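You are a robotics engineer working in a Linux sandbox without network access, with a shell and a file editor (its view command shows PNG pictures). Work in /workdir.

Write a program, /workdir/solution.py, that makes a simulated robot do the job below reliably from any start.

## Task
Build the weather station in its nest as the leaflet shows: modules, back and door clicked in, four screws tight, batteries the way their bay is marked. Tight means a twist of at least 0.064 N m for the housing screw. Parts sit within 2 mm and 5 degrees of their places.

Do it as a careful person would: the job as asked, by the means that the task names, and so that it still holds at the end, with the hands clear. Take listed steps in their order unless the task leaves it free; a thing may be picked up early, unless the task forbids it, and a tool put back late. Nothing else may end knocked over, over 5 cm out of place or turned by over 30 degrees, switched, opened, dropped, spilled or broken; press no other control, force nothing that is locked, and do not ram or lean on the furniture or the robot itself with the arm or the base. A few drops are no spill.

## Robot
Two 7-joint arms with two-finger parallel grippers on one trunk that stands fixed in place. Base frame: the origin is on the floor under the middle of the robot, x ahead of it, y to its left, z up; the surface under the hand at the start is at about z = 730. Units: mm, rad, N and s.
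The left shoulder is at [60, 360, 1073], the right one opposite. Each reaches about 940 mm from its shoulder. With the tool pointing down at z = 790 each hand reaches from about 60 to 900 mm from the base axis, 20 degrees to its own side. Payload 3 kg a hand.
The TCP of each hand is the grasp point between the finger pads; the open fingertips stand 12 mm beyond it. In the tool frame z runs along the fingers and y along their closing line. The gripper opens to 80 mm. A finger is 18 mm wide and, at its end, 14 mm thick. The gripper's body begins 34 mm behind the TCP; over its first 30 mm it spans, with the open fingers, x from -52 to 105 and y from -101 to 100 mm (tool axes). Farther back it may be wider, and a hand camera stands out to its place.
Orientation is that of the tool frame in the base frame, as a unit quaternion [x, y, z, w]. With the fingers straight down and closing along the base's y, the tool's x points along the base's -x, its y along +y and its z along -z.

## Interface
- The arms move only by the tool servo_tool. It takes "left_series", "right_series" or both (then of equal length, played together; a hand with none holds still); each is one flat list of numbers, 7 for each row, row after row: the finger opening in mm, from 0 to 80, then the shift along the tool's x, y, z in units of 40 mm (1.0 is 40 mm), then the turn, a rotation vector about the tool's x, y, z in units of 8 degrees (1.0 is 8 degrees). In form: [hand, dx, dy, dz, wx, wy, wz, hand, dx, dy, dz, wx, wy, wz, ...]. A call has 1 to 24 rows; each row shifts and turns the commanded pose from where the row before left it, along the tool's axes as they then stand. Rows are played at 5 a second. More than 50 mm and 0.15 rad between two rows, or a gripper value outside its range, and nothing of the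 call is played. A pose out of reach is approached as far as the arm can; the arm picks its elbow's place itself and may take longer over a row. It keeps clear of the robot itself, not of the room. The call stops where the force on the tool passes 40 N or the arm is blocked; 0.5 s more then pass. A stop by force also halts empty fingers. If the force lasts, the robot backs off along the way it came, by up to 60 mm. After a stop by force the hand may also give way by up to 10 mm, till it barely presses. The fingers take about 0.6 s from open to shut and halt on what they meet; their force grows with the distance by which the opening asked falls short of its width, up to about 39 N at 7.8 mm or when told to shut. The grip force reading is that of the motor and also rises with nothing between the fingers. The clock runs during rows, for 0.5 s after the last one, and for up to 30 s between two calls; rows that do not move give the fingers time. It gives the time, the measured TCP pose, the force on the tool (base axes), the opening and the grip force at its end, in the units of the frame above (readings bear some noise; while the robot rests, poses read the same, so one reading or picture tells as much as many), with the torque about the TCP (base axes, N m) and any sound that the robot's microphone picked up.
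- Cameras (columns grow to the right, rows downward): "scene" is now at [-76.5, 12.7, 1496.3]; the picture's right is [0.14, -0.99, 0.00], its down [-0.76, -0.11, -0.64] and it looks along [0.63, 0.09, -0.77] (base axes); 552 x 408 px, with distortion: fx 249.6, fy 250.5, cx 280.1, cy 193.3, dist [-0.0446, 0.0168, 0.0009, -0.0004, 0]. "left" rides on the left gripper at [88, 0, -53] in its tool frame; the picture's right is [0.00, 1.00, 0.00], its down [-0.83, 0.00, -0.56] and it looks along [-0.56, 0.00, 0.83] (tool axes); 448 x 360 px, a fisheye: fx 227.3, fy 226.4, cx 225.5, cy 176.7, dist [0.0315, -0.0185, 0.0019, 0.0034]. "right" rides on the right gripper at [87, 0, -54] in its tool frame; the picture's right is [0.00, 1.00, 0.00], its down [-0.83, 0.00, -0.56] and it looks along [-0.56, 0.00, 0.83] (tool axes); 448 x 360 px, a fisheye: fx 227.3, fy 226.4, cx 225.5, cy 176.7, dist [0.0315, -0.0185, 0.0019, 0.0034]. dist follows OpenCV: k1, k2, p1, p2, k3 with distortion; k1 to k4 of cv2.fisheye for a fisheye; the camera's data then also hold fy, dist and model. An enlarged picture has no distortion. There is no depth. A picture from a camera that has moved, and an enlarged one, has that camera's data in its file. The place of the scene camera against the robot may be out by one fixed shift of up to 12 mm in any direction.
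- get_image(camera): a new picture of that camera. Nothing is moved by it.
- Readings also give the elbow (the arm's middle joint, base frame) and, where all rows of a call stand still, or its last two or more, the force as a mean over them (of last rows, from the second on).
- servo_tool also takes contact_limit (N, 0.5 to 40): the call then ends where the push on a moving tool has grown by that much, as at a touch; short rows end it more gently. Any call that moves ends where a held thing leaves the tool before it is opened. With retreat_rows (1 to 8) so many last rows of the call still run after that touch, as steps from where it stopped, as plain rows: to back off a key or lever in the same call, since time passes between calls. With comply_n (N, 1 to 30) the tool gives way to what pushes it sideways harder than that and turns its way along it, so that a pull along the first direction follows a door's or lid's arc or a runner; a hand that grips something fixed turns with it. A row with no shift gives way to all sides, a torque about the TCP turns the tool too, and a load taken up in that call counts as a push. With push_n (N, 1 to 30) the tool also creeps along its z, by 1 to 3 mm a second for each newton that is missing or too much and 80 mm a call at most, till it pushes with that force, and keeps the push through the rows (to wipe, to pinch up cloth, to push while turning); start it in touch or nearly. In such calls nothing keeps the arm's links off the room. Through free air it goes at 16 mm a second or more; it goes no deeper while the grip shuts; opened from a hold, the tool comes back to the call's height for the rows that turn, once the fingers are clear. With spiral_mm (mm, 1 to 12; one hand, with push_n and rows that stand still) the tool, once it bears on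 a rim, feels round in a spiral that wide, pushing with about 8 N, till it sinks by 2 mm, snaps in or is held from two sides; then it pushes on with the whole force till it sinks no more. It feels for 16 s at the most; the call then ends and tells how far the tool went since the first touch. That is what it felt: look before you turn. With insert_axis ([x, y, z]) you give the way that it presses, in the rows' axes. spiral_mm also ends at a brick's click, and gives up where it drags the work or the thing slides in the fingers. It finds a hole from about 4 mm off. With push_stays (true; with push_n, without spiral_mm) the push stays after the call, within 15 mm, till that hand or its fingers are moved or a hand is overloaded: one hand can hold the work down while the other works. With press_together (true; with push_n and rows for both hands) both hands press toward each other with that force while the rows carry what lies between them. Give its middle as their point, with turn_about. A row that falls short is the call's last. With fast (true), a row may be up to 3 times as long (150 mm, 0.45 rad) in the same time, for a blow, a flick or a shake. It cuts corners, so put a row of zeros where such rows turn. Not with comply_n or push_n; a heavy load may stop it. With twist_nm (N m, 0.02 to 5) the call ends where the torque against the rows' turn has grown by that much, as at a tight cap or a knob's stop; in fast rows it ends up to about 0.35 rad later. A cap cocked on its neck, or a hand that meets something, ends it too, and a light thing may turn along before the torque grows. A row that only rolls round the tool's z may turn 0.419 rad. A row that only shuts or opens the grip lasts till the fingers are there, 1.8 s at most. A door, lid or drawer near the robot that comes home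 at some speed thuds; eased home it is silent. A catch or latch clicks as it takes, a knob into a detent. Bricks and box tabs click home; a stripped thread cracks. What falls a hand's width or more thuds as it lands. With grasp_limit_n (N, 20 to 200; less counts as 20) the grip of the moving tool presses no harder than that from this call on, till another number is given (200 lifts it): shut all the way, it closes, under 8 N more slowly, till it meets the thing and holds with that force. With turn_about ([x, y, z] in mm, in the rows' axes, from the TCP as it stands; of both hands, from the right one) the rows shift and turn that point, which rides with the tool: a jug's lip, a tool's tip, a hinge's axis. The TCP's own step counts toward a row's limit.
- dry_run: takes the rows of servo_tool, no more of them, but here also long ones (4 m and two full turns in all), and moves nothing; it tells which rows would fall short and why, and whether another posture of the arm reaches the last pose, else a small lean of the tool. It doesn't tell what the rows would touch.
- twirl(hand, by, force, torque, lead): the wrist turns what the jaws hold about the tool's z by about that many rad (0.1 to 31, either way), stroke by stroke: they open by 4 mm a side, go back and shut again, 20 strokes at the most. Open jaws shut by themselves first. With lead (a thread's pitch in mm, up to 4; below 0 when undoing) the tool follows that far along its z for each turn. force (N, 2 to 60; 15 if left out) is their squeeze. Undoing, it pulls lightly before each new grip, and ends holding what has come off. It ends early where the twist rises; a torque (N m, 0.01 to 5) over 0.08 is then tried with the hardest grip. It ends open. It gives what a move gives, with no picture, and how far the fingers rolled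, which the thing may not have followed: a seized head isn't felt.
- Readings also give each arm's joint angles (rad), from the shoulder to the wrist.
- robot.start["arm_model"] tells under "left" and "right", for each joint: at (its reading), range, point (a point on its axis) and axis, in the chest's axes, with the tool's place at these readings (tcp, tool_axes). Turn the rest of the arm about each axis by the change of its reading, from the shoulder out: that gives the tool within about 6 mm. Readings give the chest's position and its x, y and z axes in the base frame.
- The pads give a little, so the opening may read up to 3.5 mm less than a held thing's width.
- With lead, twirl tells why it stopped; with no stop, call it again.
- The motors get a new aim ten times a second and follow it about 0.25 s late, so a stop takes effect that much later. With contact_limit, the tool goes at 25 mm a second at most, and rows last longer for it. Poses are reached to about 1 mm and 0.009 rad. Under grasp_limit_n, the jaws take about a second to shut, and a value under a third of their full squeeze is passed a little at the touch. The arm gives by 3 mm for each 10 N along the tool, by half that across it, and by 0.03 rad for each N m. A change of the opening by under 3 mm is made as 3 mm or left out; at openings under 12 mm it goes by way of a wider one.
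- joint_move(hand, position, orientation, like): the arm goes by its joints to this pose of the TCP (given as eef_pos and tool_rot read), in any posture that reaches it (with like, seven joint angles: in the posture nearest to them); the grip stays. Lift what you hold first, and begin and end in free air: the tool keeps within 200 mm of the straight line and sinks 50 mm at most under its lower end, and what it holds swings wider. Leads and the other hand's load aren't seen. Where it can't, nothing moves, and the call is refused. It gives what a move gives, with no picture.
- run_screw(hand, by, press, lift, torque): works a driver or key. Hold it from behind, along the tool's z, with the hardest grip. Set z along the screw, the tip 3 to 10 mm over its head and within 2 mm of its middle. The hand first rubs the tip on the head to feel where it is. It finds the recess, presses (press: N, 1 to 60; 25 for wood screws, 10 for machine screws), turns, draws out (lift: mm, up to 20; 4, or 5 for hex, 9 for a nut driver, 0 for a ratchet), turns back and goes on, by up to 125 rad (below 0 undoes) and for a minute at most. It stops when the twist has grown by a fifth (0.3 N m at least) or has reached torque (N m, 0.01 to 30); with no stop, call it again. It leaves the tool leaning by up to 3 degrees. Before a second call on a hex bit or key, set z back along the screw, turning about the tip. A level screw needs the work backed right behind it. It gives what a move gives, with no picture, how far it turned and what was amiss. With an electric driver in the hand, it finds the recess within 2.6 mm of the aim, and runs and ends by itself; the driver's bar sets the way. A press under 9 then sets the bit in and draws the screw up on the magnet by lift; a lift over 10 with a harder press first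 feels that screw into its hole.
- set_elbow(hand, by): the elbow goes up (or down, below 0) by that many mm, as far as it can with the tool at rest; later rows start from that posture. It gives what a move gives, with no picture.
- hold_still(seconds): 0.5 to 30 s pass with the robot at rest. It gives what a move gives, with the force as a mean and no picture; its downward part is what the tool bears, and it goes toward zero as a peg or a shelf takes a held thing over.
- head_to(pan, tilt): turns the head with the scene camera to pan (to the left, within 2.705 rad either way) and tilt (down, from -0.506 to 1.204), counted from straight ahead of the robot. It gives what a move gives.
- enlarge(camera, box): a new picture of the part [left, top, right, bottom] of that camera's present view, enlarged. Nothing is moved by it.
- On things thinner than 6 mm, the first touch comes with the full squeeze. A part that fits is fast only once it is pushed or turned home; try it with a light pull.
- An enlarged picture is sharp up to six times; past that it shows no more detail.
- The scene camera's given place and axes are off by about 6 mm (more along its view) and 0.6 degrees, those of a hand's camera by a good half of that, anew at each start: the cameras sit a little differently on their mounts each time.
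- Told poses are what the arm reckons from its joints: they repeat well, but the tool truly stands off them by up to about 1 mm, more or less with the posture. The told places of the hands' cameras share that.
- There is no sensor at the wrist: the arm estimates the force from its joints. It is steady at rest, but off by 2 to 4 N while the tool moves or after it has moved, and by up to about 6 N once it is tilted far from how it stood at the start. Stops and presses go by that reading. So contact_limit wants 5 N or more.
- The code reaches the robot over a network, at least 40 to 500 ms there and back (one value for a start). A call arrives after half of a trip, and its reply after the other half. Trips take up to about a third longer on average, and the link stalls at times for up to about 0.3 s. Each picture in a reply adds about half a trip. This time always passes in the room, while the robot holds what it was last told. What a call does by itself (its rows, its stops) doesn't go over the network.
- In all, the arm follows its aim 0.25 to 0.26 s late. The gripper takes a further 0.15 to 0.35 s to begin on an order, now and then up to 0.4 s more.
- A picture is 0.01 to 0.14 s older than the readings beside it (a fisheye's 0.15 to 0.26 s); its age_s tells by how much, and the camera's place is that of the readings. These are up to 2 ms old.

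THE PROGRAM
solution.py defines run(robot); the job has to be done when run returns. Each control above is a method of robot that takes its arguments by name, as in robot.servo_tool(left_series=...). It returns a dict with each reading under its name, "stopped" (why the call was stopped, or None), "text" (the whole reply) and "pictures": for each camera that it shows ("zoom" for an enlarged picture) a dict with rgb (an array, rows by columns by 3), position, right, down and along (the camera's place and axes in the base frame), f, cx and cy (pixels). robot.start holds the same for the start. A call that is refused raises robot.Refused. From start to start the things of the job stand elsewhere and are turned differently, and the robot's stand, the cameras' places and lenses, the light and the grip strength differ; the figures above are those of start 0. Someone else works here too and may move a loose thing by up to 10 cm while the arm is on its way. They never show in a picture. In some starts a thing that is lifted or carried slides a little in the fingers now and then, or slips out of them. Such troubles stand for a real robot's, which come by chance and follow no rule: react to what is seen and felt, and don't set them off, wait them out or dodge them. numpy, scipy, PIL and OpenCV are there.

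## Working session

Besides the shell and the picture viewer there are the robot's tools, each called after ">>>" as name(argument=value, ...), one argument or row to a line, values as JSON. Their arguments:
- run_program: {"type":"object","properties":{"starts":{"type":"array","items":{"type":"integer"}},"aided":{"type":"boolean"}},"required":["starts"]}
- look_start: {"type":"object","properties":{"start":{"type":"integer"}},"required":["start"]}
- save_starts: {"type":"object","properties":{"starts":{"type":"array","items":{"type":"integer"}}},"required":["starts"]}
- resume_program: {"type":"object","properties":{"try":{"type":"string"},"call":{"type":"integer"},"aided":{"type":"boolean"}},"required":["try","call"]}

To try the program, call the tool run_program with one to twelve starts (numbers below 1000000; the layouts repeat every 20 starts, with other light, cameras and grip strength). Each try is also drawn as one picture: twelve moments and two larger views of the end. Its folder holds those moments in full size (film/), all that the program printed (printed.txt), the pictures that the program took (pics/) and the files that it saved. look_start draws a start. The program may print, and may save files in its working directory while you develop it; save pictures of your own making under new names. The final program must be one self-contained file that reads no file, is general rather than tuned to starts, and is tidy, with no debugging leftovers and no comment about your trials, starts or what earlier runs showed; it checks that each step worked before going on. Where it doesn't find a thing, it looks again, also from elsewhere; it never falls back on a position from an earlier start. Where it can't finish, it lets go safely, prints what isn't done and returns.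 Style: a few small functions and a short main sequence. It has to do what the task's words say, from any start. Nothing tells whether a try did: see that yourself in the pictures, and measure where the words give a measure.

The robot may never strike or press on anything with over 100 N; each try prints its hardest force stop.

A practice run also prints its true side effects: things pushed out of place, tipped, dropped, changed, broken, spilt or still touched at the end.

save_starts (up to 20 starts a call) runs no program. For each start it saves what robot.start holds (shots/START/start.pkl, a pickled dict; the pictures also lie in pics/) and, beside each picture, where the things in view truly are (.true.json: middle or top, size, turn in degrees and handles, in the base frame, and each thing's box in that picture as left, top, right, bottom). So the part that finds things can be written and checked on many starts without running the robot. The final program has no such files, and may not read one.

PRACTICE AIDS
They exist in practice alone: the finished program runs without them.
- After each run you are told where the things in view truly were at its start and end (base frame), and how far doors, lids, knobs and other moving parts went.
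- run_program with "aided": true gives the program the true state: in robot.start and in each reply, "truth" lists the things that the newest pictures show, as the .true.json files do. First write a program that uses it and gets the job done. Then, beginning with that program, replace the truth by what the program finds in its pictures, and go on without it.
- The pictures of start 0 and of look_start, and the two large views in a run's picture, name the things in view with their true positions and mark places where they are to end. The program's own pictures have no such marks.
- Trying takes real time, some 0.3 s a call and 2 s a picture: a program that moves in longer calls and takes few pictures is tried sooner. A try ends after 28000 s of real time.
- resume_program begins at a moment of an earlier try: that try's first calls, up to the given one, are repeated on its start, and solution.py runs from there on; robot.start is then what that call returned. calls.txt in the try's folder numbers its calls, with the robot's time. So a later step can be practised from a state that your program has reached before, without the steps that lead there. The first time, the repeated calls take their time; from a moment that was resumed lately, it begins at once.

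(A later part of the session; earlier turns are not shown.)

```bash
cd /workdir && wc -l src/*.py && cat src/g_handle.py
```

```text
   73 src/a_poses.py
   99 src/b_shapes.py
  323 src/c_vision.py
  108 src/d_parts.py
  304 src/e_robot.py
  220 src/f_find.py
  345 src/g_handle.py
  192 src/h_job.py
 1664 total
# ------------------------------------------------- handling things

@dataclass
class Way:
    """A way to pick a part up; placer is the arm that will then fit it, if it needn't be shifted first."""
    part: Part
    shape: list
    pose: np.ndarray
    grip: Grip
    arm: Arm
    pitch: float
    placer: Arm = None

    @property
    def tool(self):
        tips = self.pose @ self.grip.tips
        corner = 9 * abs(np.sin(np.radians(self.pitch)))
        return at(z=corner) @ hand_at(tips[:3, 3], yaw_of(tips)) @ turn(y=self.pitch) @ at(z=-TIP)

    @property
    def last_grip(self):
        return self.grip if self.grip.role == "fit" else self.part.grips[0]


def placing_tool(arm, part, held, goal):
    """The tool's pose that brings a part held like this to the goal, the easiest way round."""
    turns = (0, 180) if part.spin <= 180 else (0,)
    return min((goal @ turn(z=yaw) @ inv(held) for yaw in turns), key=arm.twist)


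def planned_tool(arm, way, goal):
    return placing_tool(arm, way.part, at(z=TIP) @ inv(way.last_grip.tips), goal)


def shifting_grips(seen):
    """Grips from above all round a part, whichever way it lies, in which both pads meet it where it is widest."""
    corners = apply(seen.pose, corners_of(seen.shape))
    heading = np.degrees(np.arctan2(seen.pose[1, 0], seen.pose[0, 0]))
    for yaw in range(0, 360, 10):
        frame = hand_at((*seen.middle[:2], corners[:, 2].min() + 1), heading + yaw)
        x, y, z = apply(inv(frame), corners).T
        sides = x[y < y.min() + 0.5], x[y > y.max() - 0.5]
        for along in np.linspace(-1, 1, 7) * (0.3 * np.ptp(x) + 4):
            if np.ptp(y) < 70 and all(side.min() - 6.5 < along < side.max() + 6.5 for side in sides):
                tips = frame @ at(along, (y.min() + y.max()) / 2)
                yield Grip("shift", inv(seen.pose) @ tips, 0, np.ptp(y) + 9, max(np.ptp(z) / 2, 1.5))


def ways_to_take(cell, part, seen, goal, margin=0):
    grips = [(grip, spin) for grip in part.grips for spin in range(0, 360, part.spin)]
    for (grip, spin), arm in itertools.product(grips + [(grip, 0) for grip in shifting_grips(seen)], cell.arms):
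        pose = seen.pose @ turn(z=spin)
        upright = -(pose @ grip.tips)[2, 2]
        ways = (Way(part, seen.shape, pose, grip, arm, pitch) for pitch in (0, 10, -10, 20, -20, 30, -30))
        if way := upright > 0.9 and next((way for way in ways if arm.reaches(way.tool, margin)), None):
            placer, least = {"fit": (arm, 0.99), "pass": (arm.other, 0.96)}.get(grip.role, (None, 2))
            if upright > least and not way.pitch and placer.reaches(planned_tool(placer, way, goal)):
                way.placer = placer
            yield way


def ways_far_back(cell, part, seen, goal):
    """Ways to a part between the things that stand behind the mat: the bench must be bare under the hand."""
    cell.park()
    view = cell.head.look(square(seen.middle, 180), 0)
    view.hide(seen.shape, seen.pose)
    for way in ways_to_take(cell, part, seen, goal, -80):
        under = np.vstack([square((x, y, TABLE), 12) for x, y, _ in apply(way.tool, way.arm.outline())])
        behind = under[under[:, 0] > cell.station[0, 3] + 190]
        if not len(behind) or share_of([view], behind, "wood") == 1:
            yield way


def finger_room(way, height):
    """Points in the room that the open fingers need at this height over their tips; they thicken upward."""
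    offsets = way.grip.opening / 2 + np.linspace(-1, 15 + 0.56 * height, 9)
    return apply(way.tool, [(x, y, TIP - height) for x in range(-10, 11, 5) for y in np.r_[offsets, -offsets]])


def crowding(way, views):
    """The share of the room for the fingers that other things take up."""
    cell, tips = way.arm.cell, finger_room(way, 0)
    knuckles = np.vstack([finger_room(way, height) for height in (8, 16, 24, 32)])
    bottom = apply(way.pose, corners_of(way.shape))[:, 2].min()
    for name, other in cell.last_seen.items():
        points = apply(inv(other.pose), knuckles)
        inside = [((points > solid.corners.min(0)) & (points < solid.corners.max(0))).all(1) for solid in other.shape]
        if name != way.part.name and np.any(inside):
            return 0.5
    low = [colour for colour, top in (("wood", 0), ("mat", MAT), ("cream", MAT + 10)) if top < bottom + 4]
    return 1 - share_of(views, tips, *low) + (bottom < MAT + 4) * in_nest(cell, tips, 6).mean()


def effort(way, views, goals):
    """Lower for ways that lead straight to the goals, with room for the fingers and an easy wrist."""
    tool, placer, cell = way.tool, way.placer, way.arm.cell
    failures = sum((tool[:3, 1] @ other[:3, 1]) ** 4 for other in cell.blocked if norm((tool - other)[:3, 3]) < 15)
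    crowded = crowding(way, views)
    cost = (min(10 * np.sqrt(crowded), 4.5) + 10 * crowded + 3 * failures + abs(way.pitch) / 20
            + (way.arm.twist(tool) / 180) ** 4)
    if not placer:
        off_middle = norm((apply(tool, (0, 0, TIP)) - middle_of(way.shape, way.pose))[:2])
        return cost + 2 + way.arm.stretch(tool) / 1000 + way.grip.opening / 100 + off_middle / 25
    ends = [planned_tool(placer, way, goal) for goal in goals]
    return (cost + (placer.twist(ends[0]) / 180) ** 4 + max(map(placer.stretch, [tool, *ends])) / 1000
            + 0.5 * np.mean([not placer.reaches(end) for end in ends]))


def choose(cell, part, goals):
    """Finds a part and a way to bring it to the first goal; if it lies badly, it is moved elsewhere first."""
    for _ in range(4):
        seen, views = find(cell, part)
        ways = list(ways_to_take(cell, part, seen, goals[0]))
        failures = sum(norm(tool[:2, 3] - seen.middle[:2]) < extent(seen.shape)[1] + 10 for tool in cell.blocked)
        if in_nest(cell, seen.middle, 40) and seen.shape is not RACKED and (failures > 2 or not ways):
            drag(cell, seen)
            continue
        if not (ways := ways or list(ways_far_back(cell, part, seen, goals[0]))):
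            raise Lost(f"the {part.name} lies where no hand can take it")
        way = min(ways, key=lambda way: effort(way, views, goals))
        if way.placer and not in_nest(cell, seen.middle):
            return way
        spots = free_spots(cell, part, seen.pose)
        take(way)
        lay_aside(way.arm, spots)
    raise Trouble(f"the {part.name} can't be brought to lie well")


def drag(cell, seen):
    """Draws a part with the shut fingers away from the station's side, or from within it to its middle."""
    arm = min(cell.arms, key=lambda arm: norm(seen.middle - arm.shoulder))
    across = apply(inv(cell.station), seen.middle)[0]
    way = cell.station[:3, 0] * (-across if abs(across) < 25 else 45 * np.sign(across))
    tool = hand_at(seen.middle + TIP * UP, arm.easy_yaw(at(*seen.middle)))
    arm.grip(0)
    arm.travel(arm.over(tool))
    arm.lower(tool, 25)
    arm.play([np.r_[way @ tool[:3, :3] / 40 / 20, 0, 0, 0]] * 20, push_n=6)
    arm.rise()
    cell.blocked.clear()


def take(way):
    """Measures the part anew from where the hand will grip it, and lifts it."""
    arm, part = way.arm, way.part
    arm.grip(way.grip.opening)
    views = close_views(arm, way.shape, way.pose, yaw_of(way.tool))
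    before = middle_of(way.shape, way.pose)
    way.pose, quality = fit(views, way.shape, way.pose, leeway(way.shape) * 0.6)
    if quality < 0.25 or norm(middle_of(way.shape, way.pose) - before) > 6:
        raise Trouble(f"the {part.name} is no longer where it was")
    arm.travel(arm.over(way.tool))
    arm.cell.blocked.append(way.tool)
    height = np.ptp(apply(way.pose, corners_of(part.shape))[:, 2])
    if arm.lower(way.tool, max(height + 10, 32)) > way.grip.slack or norm(arm.reading("contact_force")[:2]) > 10:
        raise Trouble(f"the fingers have no room at the {part.name}")
    arm.close_on(part, way.grip, way.pose)
    arm.cell.blocked.pop()
    arm.cell.first_taken.setdefault(part.name, way)
    arm.rise()
    arm.check_load()


def free_spots(cell, part, pose=None):
    """Spots of bare mat, each with the room that there is round it."""
    cell.park()
    view = cell.head.look(apply(cell.station, [(x, y, -7) for x in (-190, 150) for y in (-420, 420)]), 60)
    if pose is not None:
        view.hide(part.shape, pose)
    rings = [prism("", disc(radius), 0).corners for radius in np.arange(3, extent(part.shape)[1] + 45, 3)]
    spots = [apply(cell.station, (x, y, -7)) for x in range(-150, 101, 25) for y in range(-375, 376, 25)]
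    return [(spot, np.cumprod([share_of([view], spot + ring, "mat") for ring in rings]).mean()) for spot in spots]


def set_down(arm, spots):
    """Lays the load on the freest spot that both hands reach."""
    def tool_at(spot):
        tool = hand_at(spot, arm.easy_yaw(at(*spot))) @ turn(y=np.clip(-rotvec(arm.load.slip)[1], -18, 18))
        return at(z=arm.overhang(tool)) @ tool

    def cost(choice):
        stretch = max(hand.stretch(tool_at(choice[0])) for hand in arm.cell.arms)
        return -choice[1] + max(stretch - 600, 0) / 10000 + (stretch > 690)

    lay(arm, tool_at(min(spots, key=cost)[0]))


def lay(arm, tool):
    """Lowers the load till it lies, about where the tool has this pose, and lets go."""
    arm.travel(arm.over(tool))
    arm.lower(at(z=-1) @ tool, 14)
    let_go(arm)
    arm.rise()


def let_go(arm):
    arm.cell.last_seen[arm.load.part.name] = Sighting(arm.load.part.shape, arm.pose @ arm.load.pose)
    arm.release()


def hand_over(giver, grip):
    """The hand with the grip for passing is held level; the other one meets it from above, or from across."""
    taker, part = giver.other, giver.load.part
    level_arm, level_grip = (taker, grip) if grip.role == "pass" else (giver, giver.load.grip)
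    level = turn(x=-90 * level_arm.side) @ hand_at((0, 0, 0), -90 * level_arm.side)
    meeting = at(giver.cell.station[0, 3] - 100, 0, 930) @ level @ inv(level_grip.tips)
    giver.travel(meeting @ inv(giver.load.pose))
    giver.move(meeting @ inv(giver.load.pose))
    pose = giver.pose @ giver.load.pose
    tool = pose @ grip.tips @ at(z=-TIP)
    taker.grip(grip.opening)
    taker.travel(tool @ at(z=-60))
    try:
        if taker.lower(tool, 20, -tool[:3, 2]) > grip.slack:
            raise Trouble(f"the fingers have no room at the {part.name}")
        taker.close_on(part, grip, pose)
        giver.release()
    finally:
        empty = giver if taker.load else taker
        empty.go(empty.pose @ at(x=8))
        empty.go(empty.pose @ at(z=-60))
        empty.park()


def fetch(way):
    take(way)
    if way.placer is not way.arm:
        hand_over(way.arm, way.last_grip)


def put_back(arm):
    """Lays the load down where it lay at first."""
    way = arm.cell.first_taken[arm.load.part.name]
    if arm.wound_up:
        arm.park()
    arm.check_load()
    if (arm.load.grip.role, way.grip.role) == ("fit", "pass"):
        hand_over(arm, way.grip)
        arm = arm.other
    tool = way.pose @ inv(arm.load.pose)
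    if arm.load.grip.role == "shift":
        tool = hand_at((*tool[:2, 3], MAT + arm.overhang(DOWN)), yaw_of(tool))
    lay(arm, tool)


def lay_aside(arm, spots=None):
    """Long things go back where they came from, small ones onto a free spot."""
    if is_long(arm.load.part.shape) and arm.cell.first_taken[arm.load.part.name].placer:
        put_back(arm)
    else:
        set_down(arm, spots or free_spots(arm.cell, arm.load.part))


def bring_over(arm, goal):
    """Carries the load over its goal; gives the tool's pose that puts it there.

    The load is checked askew, so that the edges of the housing aren't taken for its own."""
    part = arm.load.part
    tool = placing_tool(arm, part, arm.load.pose, goal)
    arm.travel(arm.over(min((tool @ turn(z=yaw) for yaw in (-15, 15)), key=arm.twist)))
    clear = arm.check_load()
    slip = arm.load.slip
    if not clear or abs(slip[0, 3]) > 5 or abs(slip[2, 3]) > 3 or norm(rotvec(slip)) > 7:
        raise Trouble(f"the {part.name} has slid in the fingers")
    tool = placing_tool(arm, part, arm.load.pose, goal)
    arm.go(arm.over(tool))
    return tool


@dataclass
class Placing:
    """The hand that has been down at a seat with its part, its yaw there, and the strokes made on a screw."""
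    arm: Arm
    yaw: float
    strokes: int = 0


def insert(arm, goal):
    """Lowers the load into its seat; where it is held up, it is lifted and aimed anew."""
    part, cell = arm.load.part, arm.cell
    cell.clicked = False
    for aside in [(0, 0)] * 2 + disc(0.8)[::6] + disc(1.6)[2::4]:
        tool = at(*aside, part.stop - 1.5) @ bring_over(arm, goal)
        cell.placing = Placing(arm, yaw_of(tool))
        if arm.lower(tool, 16) - 1.5 < part.slack or cell.clicked:
            return
    raise Trouble(f"the {part.name} does not go in")


def slant_in(arm, goal):
    """Lowers a battery plus end first, and slides that end up to the wall so that the other one clears the rim."""
    insert(arm, goal @ at(z=-2.2) @ turn(x=7))
    arm.move(at(*goal[:3, 2] * 3.7) @ arm.pose)


def brush_in(arm, goal, tool):
    """Passes the shut fingers just over the bay's minus end, which tips a battery in that hangs on the rim there."""
    tool, minus = min((tool @ turn(z=yaw) for yaw in (-90, 90)), key=arm.twist), -goal[:3, 2]
    end = hand_at(goal[:3, 3] + 31 * minus + (16 + TIP) * UP, yaw_of(tool))
    arm.travel(arm.over(at(*15 * minus) @ end))
    arm.lower(end, 15, minus)


def click_home(arm, seat, goal):
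    """Presses a part home with the shut fingers; tells whether it clicked."""
    tips = goal @ inv(seat.pose) @ seat.press
    tool = min((tips @ turn(z=yaw) @ at(z=-TIP) for yaw in (0, 180)), key=arm.twist)
    arm.rise()
    arm.grip(0)
    if seat.part is battery:
        brush_in(arm, goal, tool)
    arm.travel(arm.over(tool))
    arm.lower(tool, 12)
    arm.press()
    return arm.cell.clicked


def thread(placing, goal):
    """Turns a screw most of the way in with the fingers, three quarters of a turn at a time."""
    arm, tool = placing.arm, hand_at(goal[:3, 3] + (14.5 + TIP) * UP, placing.yaw)
    if norm((arm.pose - tool)[:3, 3]) > 10:
        arm.grip(16)
        arm.travel(arm.over(tool))
        arm.lower(tool, 14)
    while placing.strokes < 6:
        arm.roll(arm.wrist - 135, 23)
        arm.go(hand_at(tool[:3, 3], yaw_of(arm.pose)))
        arm.grip(0)
        if not 4.5 < arm.width < 9:
            return False
        placing.strokes += 1
        arm.roll(270, 15)
        arm.release()
    return True


def is_seated(placing, shape, goal):
    """A part without a catch must be seen to lie in its seat, and square, rather than on the seat's rim."""
    placing.arm.rise()
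    placing.arm.grip(50)
    views = close_views(placing.arm, shape, goal, placing.yaw)
    guesses = [goal] + [goal @ at(*aside, 3) for aside in disc(4)[::6]]
    pose = best_fit(views, shape, guesses, np.array([2, 2, 1.5, 1, 1, 2]), enough=1)[0]
    offsets = apply(pose, corners_of(shape)) - apply(goal, corners_of(shape))
    return agreement(views, shape, pose) > 0.35 and norm(offsets.mean(0)[:2]) < 2.7 and offsets[:, 2].max() < 3.6
```

```bash
cd /workdir && cat src/h_job.py && cat src/d_parts.py
```

```text
# ------------------------------------------------- the job

def free_hands(cell):
    """Lifts the hands from the work, and lays down whatever they hold."""
    for arm in cell.arms:
        if arm.load:
            arm.grip(0)
            if not arm.holds() or (cell.placing and cell.clicked):
                let_go(arm)
        arm.rise()
    for arm in cell.arms:
        if arm.load:
            lay_aside(arm)


def persist(cell, step, *arguments):
    """Does a step, and begins it anew when something goes wrong."""
    for _ in range(18):
        try:
            free_hands(cell)
            if any(arm.wound_up for arm in cell.arms):
                cell.park()
            result, cell.wary = step(cell, *arguments), False
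            return result
        except Trouble as trouble:
            print(f"Trying again: {trouble}.")
    raise Lost("it went wrong again and again")


def place(cell, seat):
    """Fetches a part and leaves it in its seat."""
    part, goal = seat.part, cell.station @ seat.base.pose @ seat.pose
    way = choose(cell, part, [goal])
    goal = locate(way.placer, seat, yaw_of(planned_tool(way.placer, way, goal)))
    fetch(way)
    (slant_in if part is battery else insert)(way.placer, goal)
    way.placer.release()
    cell.last_seen[part.name] = Sighting(part.shape, goal, score=part is not screw)


def fasten(cell, seat):
    """Makes the part fast that ought to lie in the seat; tells whether it is."""
    goal = cell.station @ seat.base.pose @ seat.pose
    if seat.part is screw:
        return thread(cell.placing, goal)
    if seat.press is None:
        return is_seated(cell.placing, seat.part.shape, goal)
    return cell.clicked or click_home(cell.placing.arm, seat, goal)


def mount(cell, seat):
    """Fits a part. Where an attempt before may have left one in the seat, that is tried first."""
    if not cell.placing:
        place(cell, seat)
    fast, cell.placing = fasten(cell, seat), None
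    if not fast:
        raise Trouble(f"the {seat.part.name} is not fast in its seat")
    cell.seated.append((seat.part, seat.base.pose @ seat.pose))
    del cell.last_seen[seat.part.name], cell.first_taken[seat.part.name]


def drive(arm, seat, aside, turned):
    """Sets the bit on a screw and turns it; gives why that ended, if it did before all turns were made.

    The dark bit is first measured beside the station, where the bench is bright."""
    beside = arm.cell.station @ at(-85, seat.pose[1, 3])
    yaw = arm.easy_yaw(beside) + 30 + turned
    hover(arm, beside[:3, 3], yaw)
    if not arm.check_load([(0, 0, 5)]) or norm(arm.load.pose[:2, 3]) > 12 or arm.load.slip[2, 3] > 10:
        raise Trouble("the screwdriver has slid in the fingers")
    over_head = apply(locate(arm, seat, yaw), (0, 0, 16 + 7))
    arm.lower(hand_at(over_head, yaw) @ at(aside) @ at(*-arm.load.pose[:3, 3]), 3)
    return arm.cell.call("run_screw", hand=arm.name, by=15, press=10, lift=4, torque=0.08)["stopped"]


def tighten(arm, seat):
    """Drives a screw till the twist rises; where the bit misses its recess, it is turned and shifted a little."""
    aims = [(0, 0), (0, 25), (-1.5, -20), (1.5, 0), (0, -20)]
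    for _ in range(10):
        stopped = drive(arm, seat, *aims[0])
        if "twist has grown" in str(stopped):
            return
        aims = aims[bool(stopped):]
        if not aims:
            break
    raise Trouble("a screw does not come tight")


def tighten_all(cell, loose):
    """Tightens those of the loose screws that one hand reaches."""
    goals = [cell.station @ seat.base.pose @ seat.pose @ at(z=20) for seat in loose]
    way = choose(cell, driver, goals)
    fetch(way)
    for seat, goal in list(zip(loose, goals)):
        if way.placer.reaches(planned_tool(way.placer, way, goal)):
            tighten(way.placer, seat)
            loose[:] = [other for other in loose if other is not seat]


def return_driver(cell):
    """Sees to it that the screwdriver lies where it lay at first."""
    ends = [(0, 0, 0), (0, 0, 200)]
    for _ in range(3):
        way = choose(cell, driver, [cell.station @ at(z=50)])
        if norm(apply(way.pose, ends) - apply(cell.first_taken[driver.name].pose, ends), axis=1).max() < 25:
            return
        take(way)
        put_back(way.arm)
    raise Trouble("the screwdriver is not in its place")


def battery_seats(cell):
    """Reads the bay's marks: the plus end of each cell goes where its picture is copper."""
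    bay = cell.station @ IN_BACK.pose @ at(0, BAY_Y, 7)
    arm = min(cell.arms, key=lambda arm: arm.stretch(bay @ DOWN))
    hover(arm, bay[:3, 3], -90 * arm.side, 40, at(x=-75))
    view = arm.look(bay[:3, 3], 40)
    seats = []
    for x in BAY_X:
        ends = [apply(bay, [(x + dx, end * y, 0) for dx in range(-4, 5) for y in range(8, 20)]) for end in (-1, 1)]
        copper = [np.nanmean(view.sample(view.project(end)[None])[..., 2]) for end in ends]
        if not abs(copper[0] - copper[1]) > 0.1:
            raise Trouble("the marks in the bay can't be read")
        pose = at(x, BAY_Y, 14.5) @ turn(z=180 * np.argmax(copper)) @ turn(x=90)
        seats.append(Seat(battery, IN_BACK, pose, hand_at((x - 2 * np.sign(x), BAY_Y, 21.5), 0)))
    return seats


def centre_station(cell):
    """Slides the station back to the middle of its nest, which leaves it some play."""
    arm, holes = cell.arms[0], [(*hole, 0) for hole in HOLES]
    held = min((IN_BACK.pose @ grip.tips @ at(z=-TIP) for grip in back.grips), key=lambda T: arm.twist(cell.nest @ T))
    arm.grip(80)
    for _ in range(3):
        locate(arm, Seat(back, IN_BACK, at()), yaw_of(cell.nest @ held))
        if norm((apply(cell.station, holes) - apply(cell.nest, holes))[:, :2], axis=1).max() < 1.4:
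            return
        arm.travel(arm.over(cell.station @ held))
        if arm.lower(cell.station @ held, 28) < 2:
            arm.grip(0)
            arm.move(at(z=(cell.station - cell.nest)[2, 3]) @ cell.nest @ held)
            arm.grip(80)
    raise Trouble("the station is not in the middle of its nest")


def find_station(cell):
    persist(cell, get_bearings)


def fit_housing(cell):
    for seat in HOUSING_SEATS:
        persist(cell, mount, seat)


def fit_screws(cell):
    persist(cell, find, driver)
    for seat in SCREW_SEATS:
        persist(cell, mount, seat)
    loose = list(SCREW_SEATS)
    while loose:
        persist(cell, tighten_all, loose)
    try:
        persist(cell, return_driver)
    except Lost as reason:
        print(f"The screwdriver is not put back, because {reason}.")


def fit_batteries(cell):
    for seat in persist(cell, battery_seats) + [DOOR_SEAT]:
        persist(cell, mount, seat)


def finish(cell):
    persist(cell, centre_station)


def run(robot):
    cell = Cell(robot)
    stages = [("finding the station", find_station), ("the inner parts and the back", fit_housing),
              ("the screws", fit_screws), ("the batteries and the door", fit_batteries), ("centring it", finish)]
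    try:
        while stages:
            stages[0][1](cell)
            stages.pop(0)
        print("The weather station is built.")
    except (Trouble, Lost, robot.Refused) as reason:
        print(f"Stopped, because {reason}. Not done: {'; '.join(name for name, _ in stages)}.")
    try:
        free_hands(cell)
        cell.park()
    except (Trouble, robot.Refused) as reason:
        print(f"The hands are not parked, because {reason}.")
# ------------------------------------------------- how each part is handled

@dataclass
class Grip:
    """Where the fingertips go on a part, to "fit" it, to "pass" it to the other hand, or only to "shift" it.

    width is the opening that is read in the hold; slack, how much higher the fingers may be held up."""
    role: str
    tips: np.ndarray
    width: float
    opening: float
    slack: float = 2.0


def fitting(point, yaw, width, frame=np.eye(4)):
    """A grip from above, with the hand either way round."""
    return [Grip("fit", frame @ hand_at(point, yaw + flip), width, min(width + 11, 80)) for flip in (0, 180)]


def tipped(along, tilt):
    """The level frame at this point of the z axis of a part that lies tipped about its x."""
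    return at(z=along) @ turn(x=-tilt)


def passing(tilt, along, depth, width, yaws=(-90,)):
    """A grip from above on a tipped part, which leaves room for the grip that fits it."""
    return [Grip("pass", tipped(along, tilt) @ hand_at((0, 0, -depth), yaw), width, width + 11, 1.5) for yaw in yaws]


def resting(shape, *tilts):
    """The shape's poses over the origin of a level top, tipped about its x by these angles."""
    outlines = [apply(turn(x=tilt), corners_of(shape))[:, 1:] for tilt in tilts]
    return [(shape, at(0, -(yz.min(0) + yz.max(0))[0] / 2, -yz[:, 1].min()) @ turn(x=tilt))
            for yz, tilt in zip(outlines, tilts)]


@dataclass
class Part:
    """stop: how far over its seat the part is let go; slack: how much higher it may be held up and yet be in.

    spin: the smallest turn about its z that leaves it the same.
    rests: the ways it may be laid out, each with what is then seen; tumbles: further ways after a fall."""
    name: str
    shape: list
    grips: list
    stop: float
    slack: float
    spin: int = 360
    rests: list = None
    tumbles: tuple = ()


glass = Part("display glass", GLASS, fitting((0, -4.7, 0.5), 90, 42.2), 10, 1.7)
backlight = Part("backlight", BACKLIGHT, fitting((0, -4.7, 0.5), 90, 42.2), 7, 1.7)
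speaker = Part("speaker", SPEAKER,
               fitting((0, 0, 9.2), 0, 13) + passing(119, -5, 7, 25) + passing(180, 4, 0, 25),
               0, 2.1, spin=30, tumbles=(119, 180))
board = Part("main board", BOARD, fitting((0, 26, 3), 90, 17.2), 0, 2)
keys = Part("key block", KEYS,
            fitting((0, 0, 6), 90, 38.7) + passing(90, -5, 4, 38.7) + passing(180, 8, 0, 11, (0,)),
            0, 1.7, spin=180, tumbles=(90, 180))
radio = Part("radio module", RADIO,
             fitting((0, 0, 5), 90, 29) + passing(90, -5.8, 6, 29) + passing(-90, -5.8, 6, 29, (90,))
             + passing(180, 6, 0, 17, (0, 180)),
             1, 1.4, tumbles=(90, -90, 180))
pressure = Part("pressure module", PRESSURE,
                fitting((0, 0, 5.4), 90, 13.2) + passing(90, -5.5, 5, 13.2) + passing(180, 3, 0, 13.2, (0,)),
                1, 1.4, spin=90, rests=resting(PRESSURE, 0, 90), tumbles=(180,))
back = Part("back", BACK, fitting((0, 10, 10), 90, 71), 1.5, 0.9)
screw = Part("screw", SCREW,
             fitting((0, 0, 11.8), 90, 6) + passing(80, -2, 1.2, 2) + passing(180, 7, 0, 2, (0,)),
             4, 3.5, spin=30, rests=[(RACKED, at(z=4))] + resting(SCREW, 80), tumbles=(0, 180))
battery = Part("battery", BATTERY, fitting((0, 0, -1.8), 90, 12.8, tipped(0, 90)),
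               15.3, 1.5, rests=resting(BATTERY, 90))
door = Part("battery door", DOOR, fitting((0, 0, 2.6), 90, 2), 1.3, 1.5, spin=180)
driver = Part("screwdriver", DRIVER, fitting((0, 0, 162.5), 90, 33.2) + passing(86.5, 126, 12, 28),
              0, 0, spin=90, rests=resting(DRIVER, 86.5))


@dataclass
class Base:
    """What a part is fitted to, and its pose in the station."""
    shape: list
    pose: np.ndarray


@dataclass
class Seat:
    """A part's pose on its base, and where the fingertips are when they have clicked it home."""
    part: Part
    base: Base
    pose: np.ndarray
    press: np.ndarray = None


IN_FRONT, ON_BOARD, IN_BACK = Base(FRONT, at()), Base(BOARD, at(0, -3.15, 12.2)), Base(BACK, at(z=11))
HOUSING_SEATS = [
    Seat(glass, IN_FRONT, at(0, 15, 3.5)),
    Seat(backlight, IN_FRONT, at(0, 15, 6.5)),
    Seat(speaker, IN_FRONT, at(0, -96, 4)),
    Seat(board, IN_FRONT, ON_BOARD.pose),
    Seat(keys, ON_BOARD, at(0, 1, 1.6)),
    Seat(radio, ON_BOARD, at(0, -28, 1.6), hand_at((0, -28, 13.6), 90)),
    Seat(pressure, ON_BOARD, at(0, -55.9, 1.6), hand_at((0, -55.9, 13.6), 90)),
    Seat(back, IN_FRONT, IN_BACK.pose, hand_at((0, 20, 35), 90))]
SCREW_SEATS = [Seat(screw, IN_BACK, at(*hole, 12)) for hole in HOLES]
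DOOR_SEAT = Seat(door, IN_BACK, at(0, 66.6, 21.7), hand_at((0, 66.6, 27.7), 0))
BAY_X, BAY_Y = (-9.1, 9.1), 66.5
```

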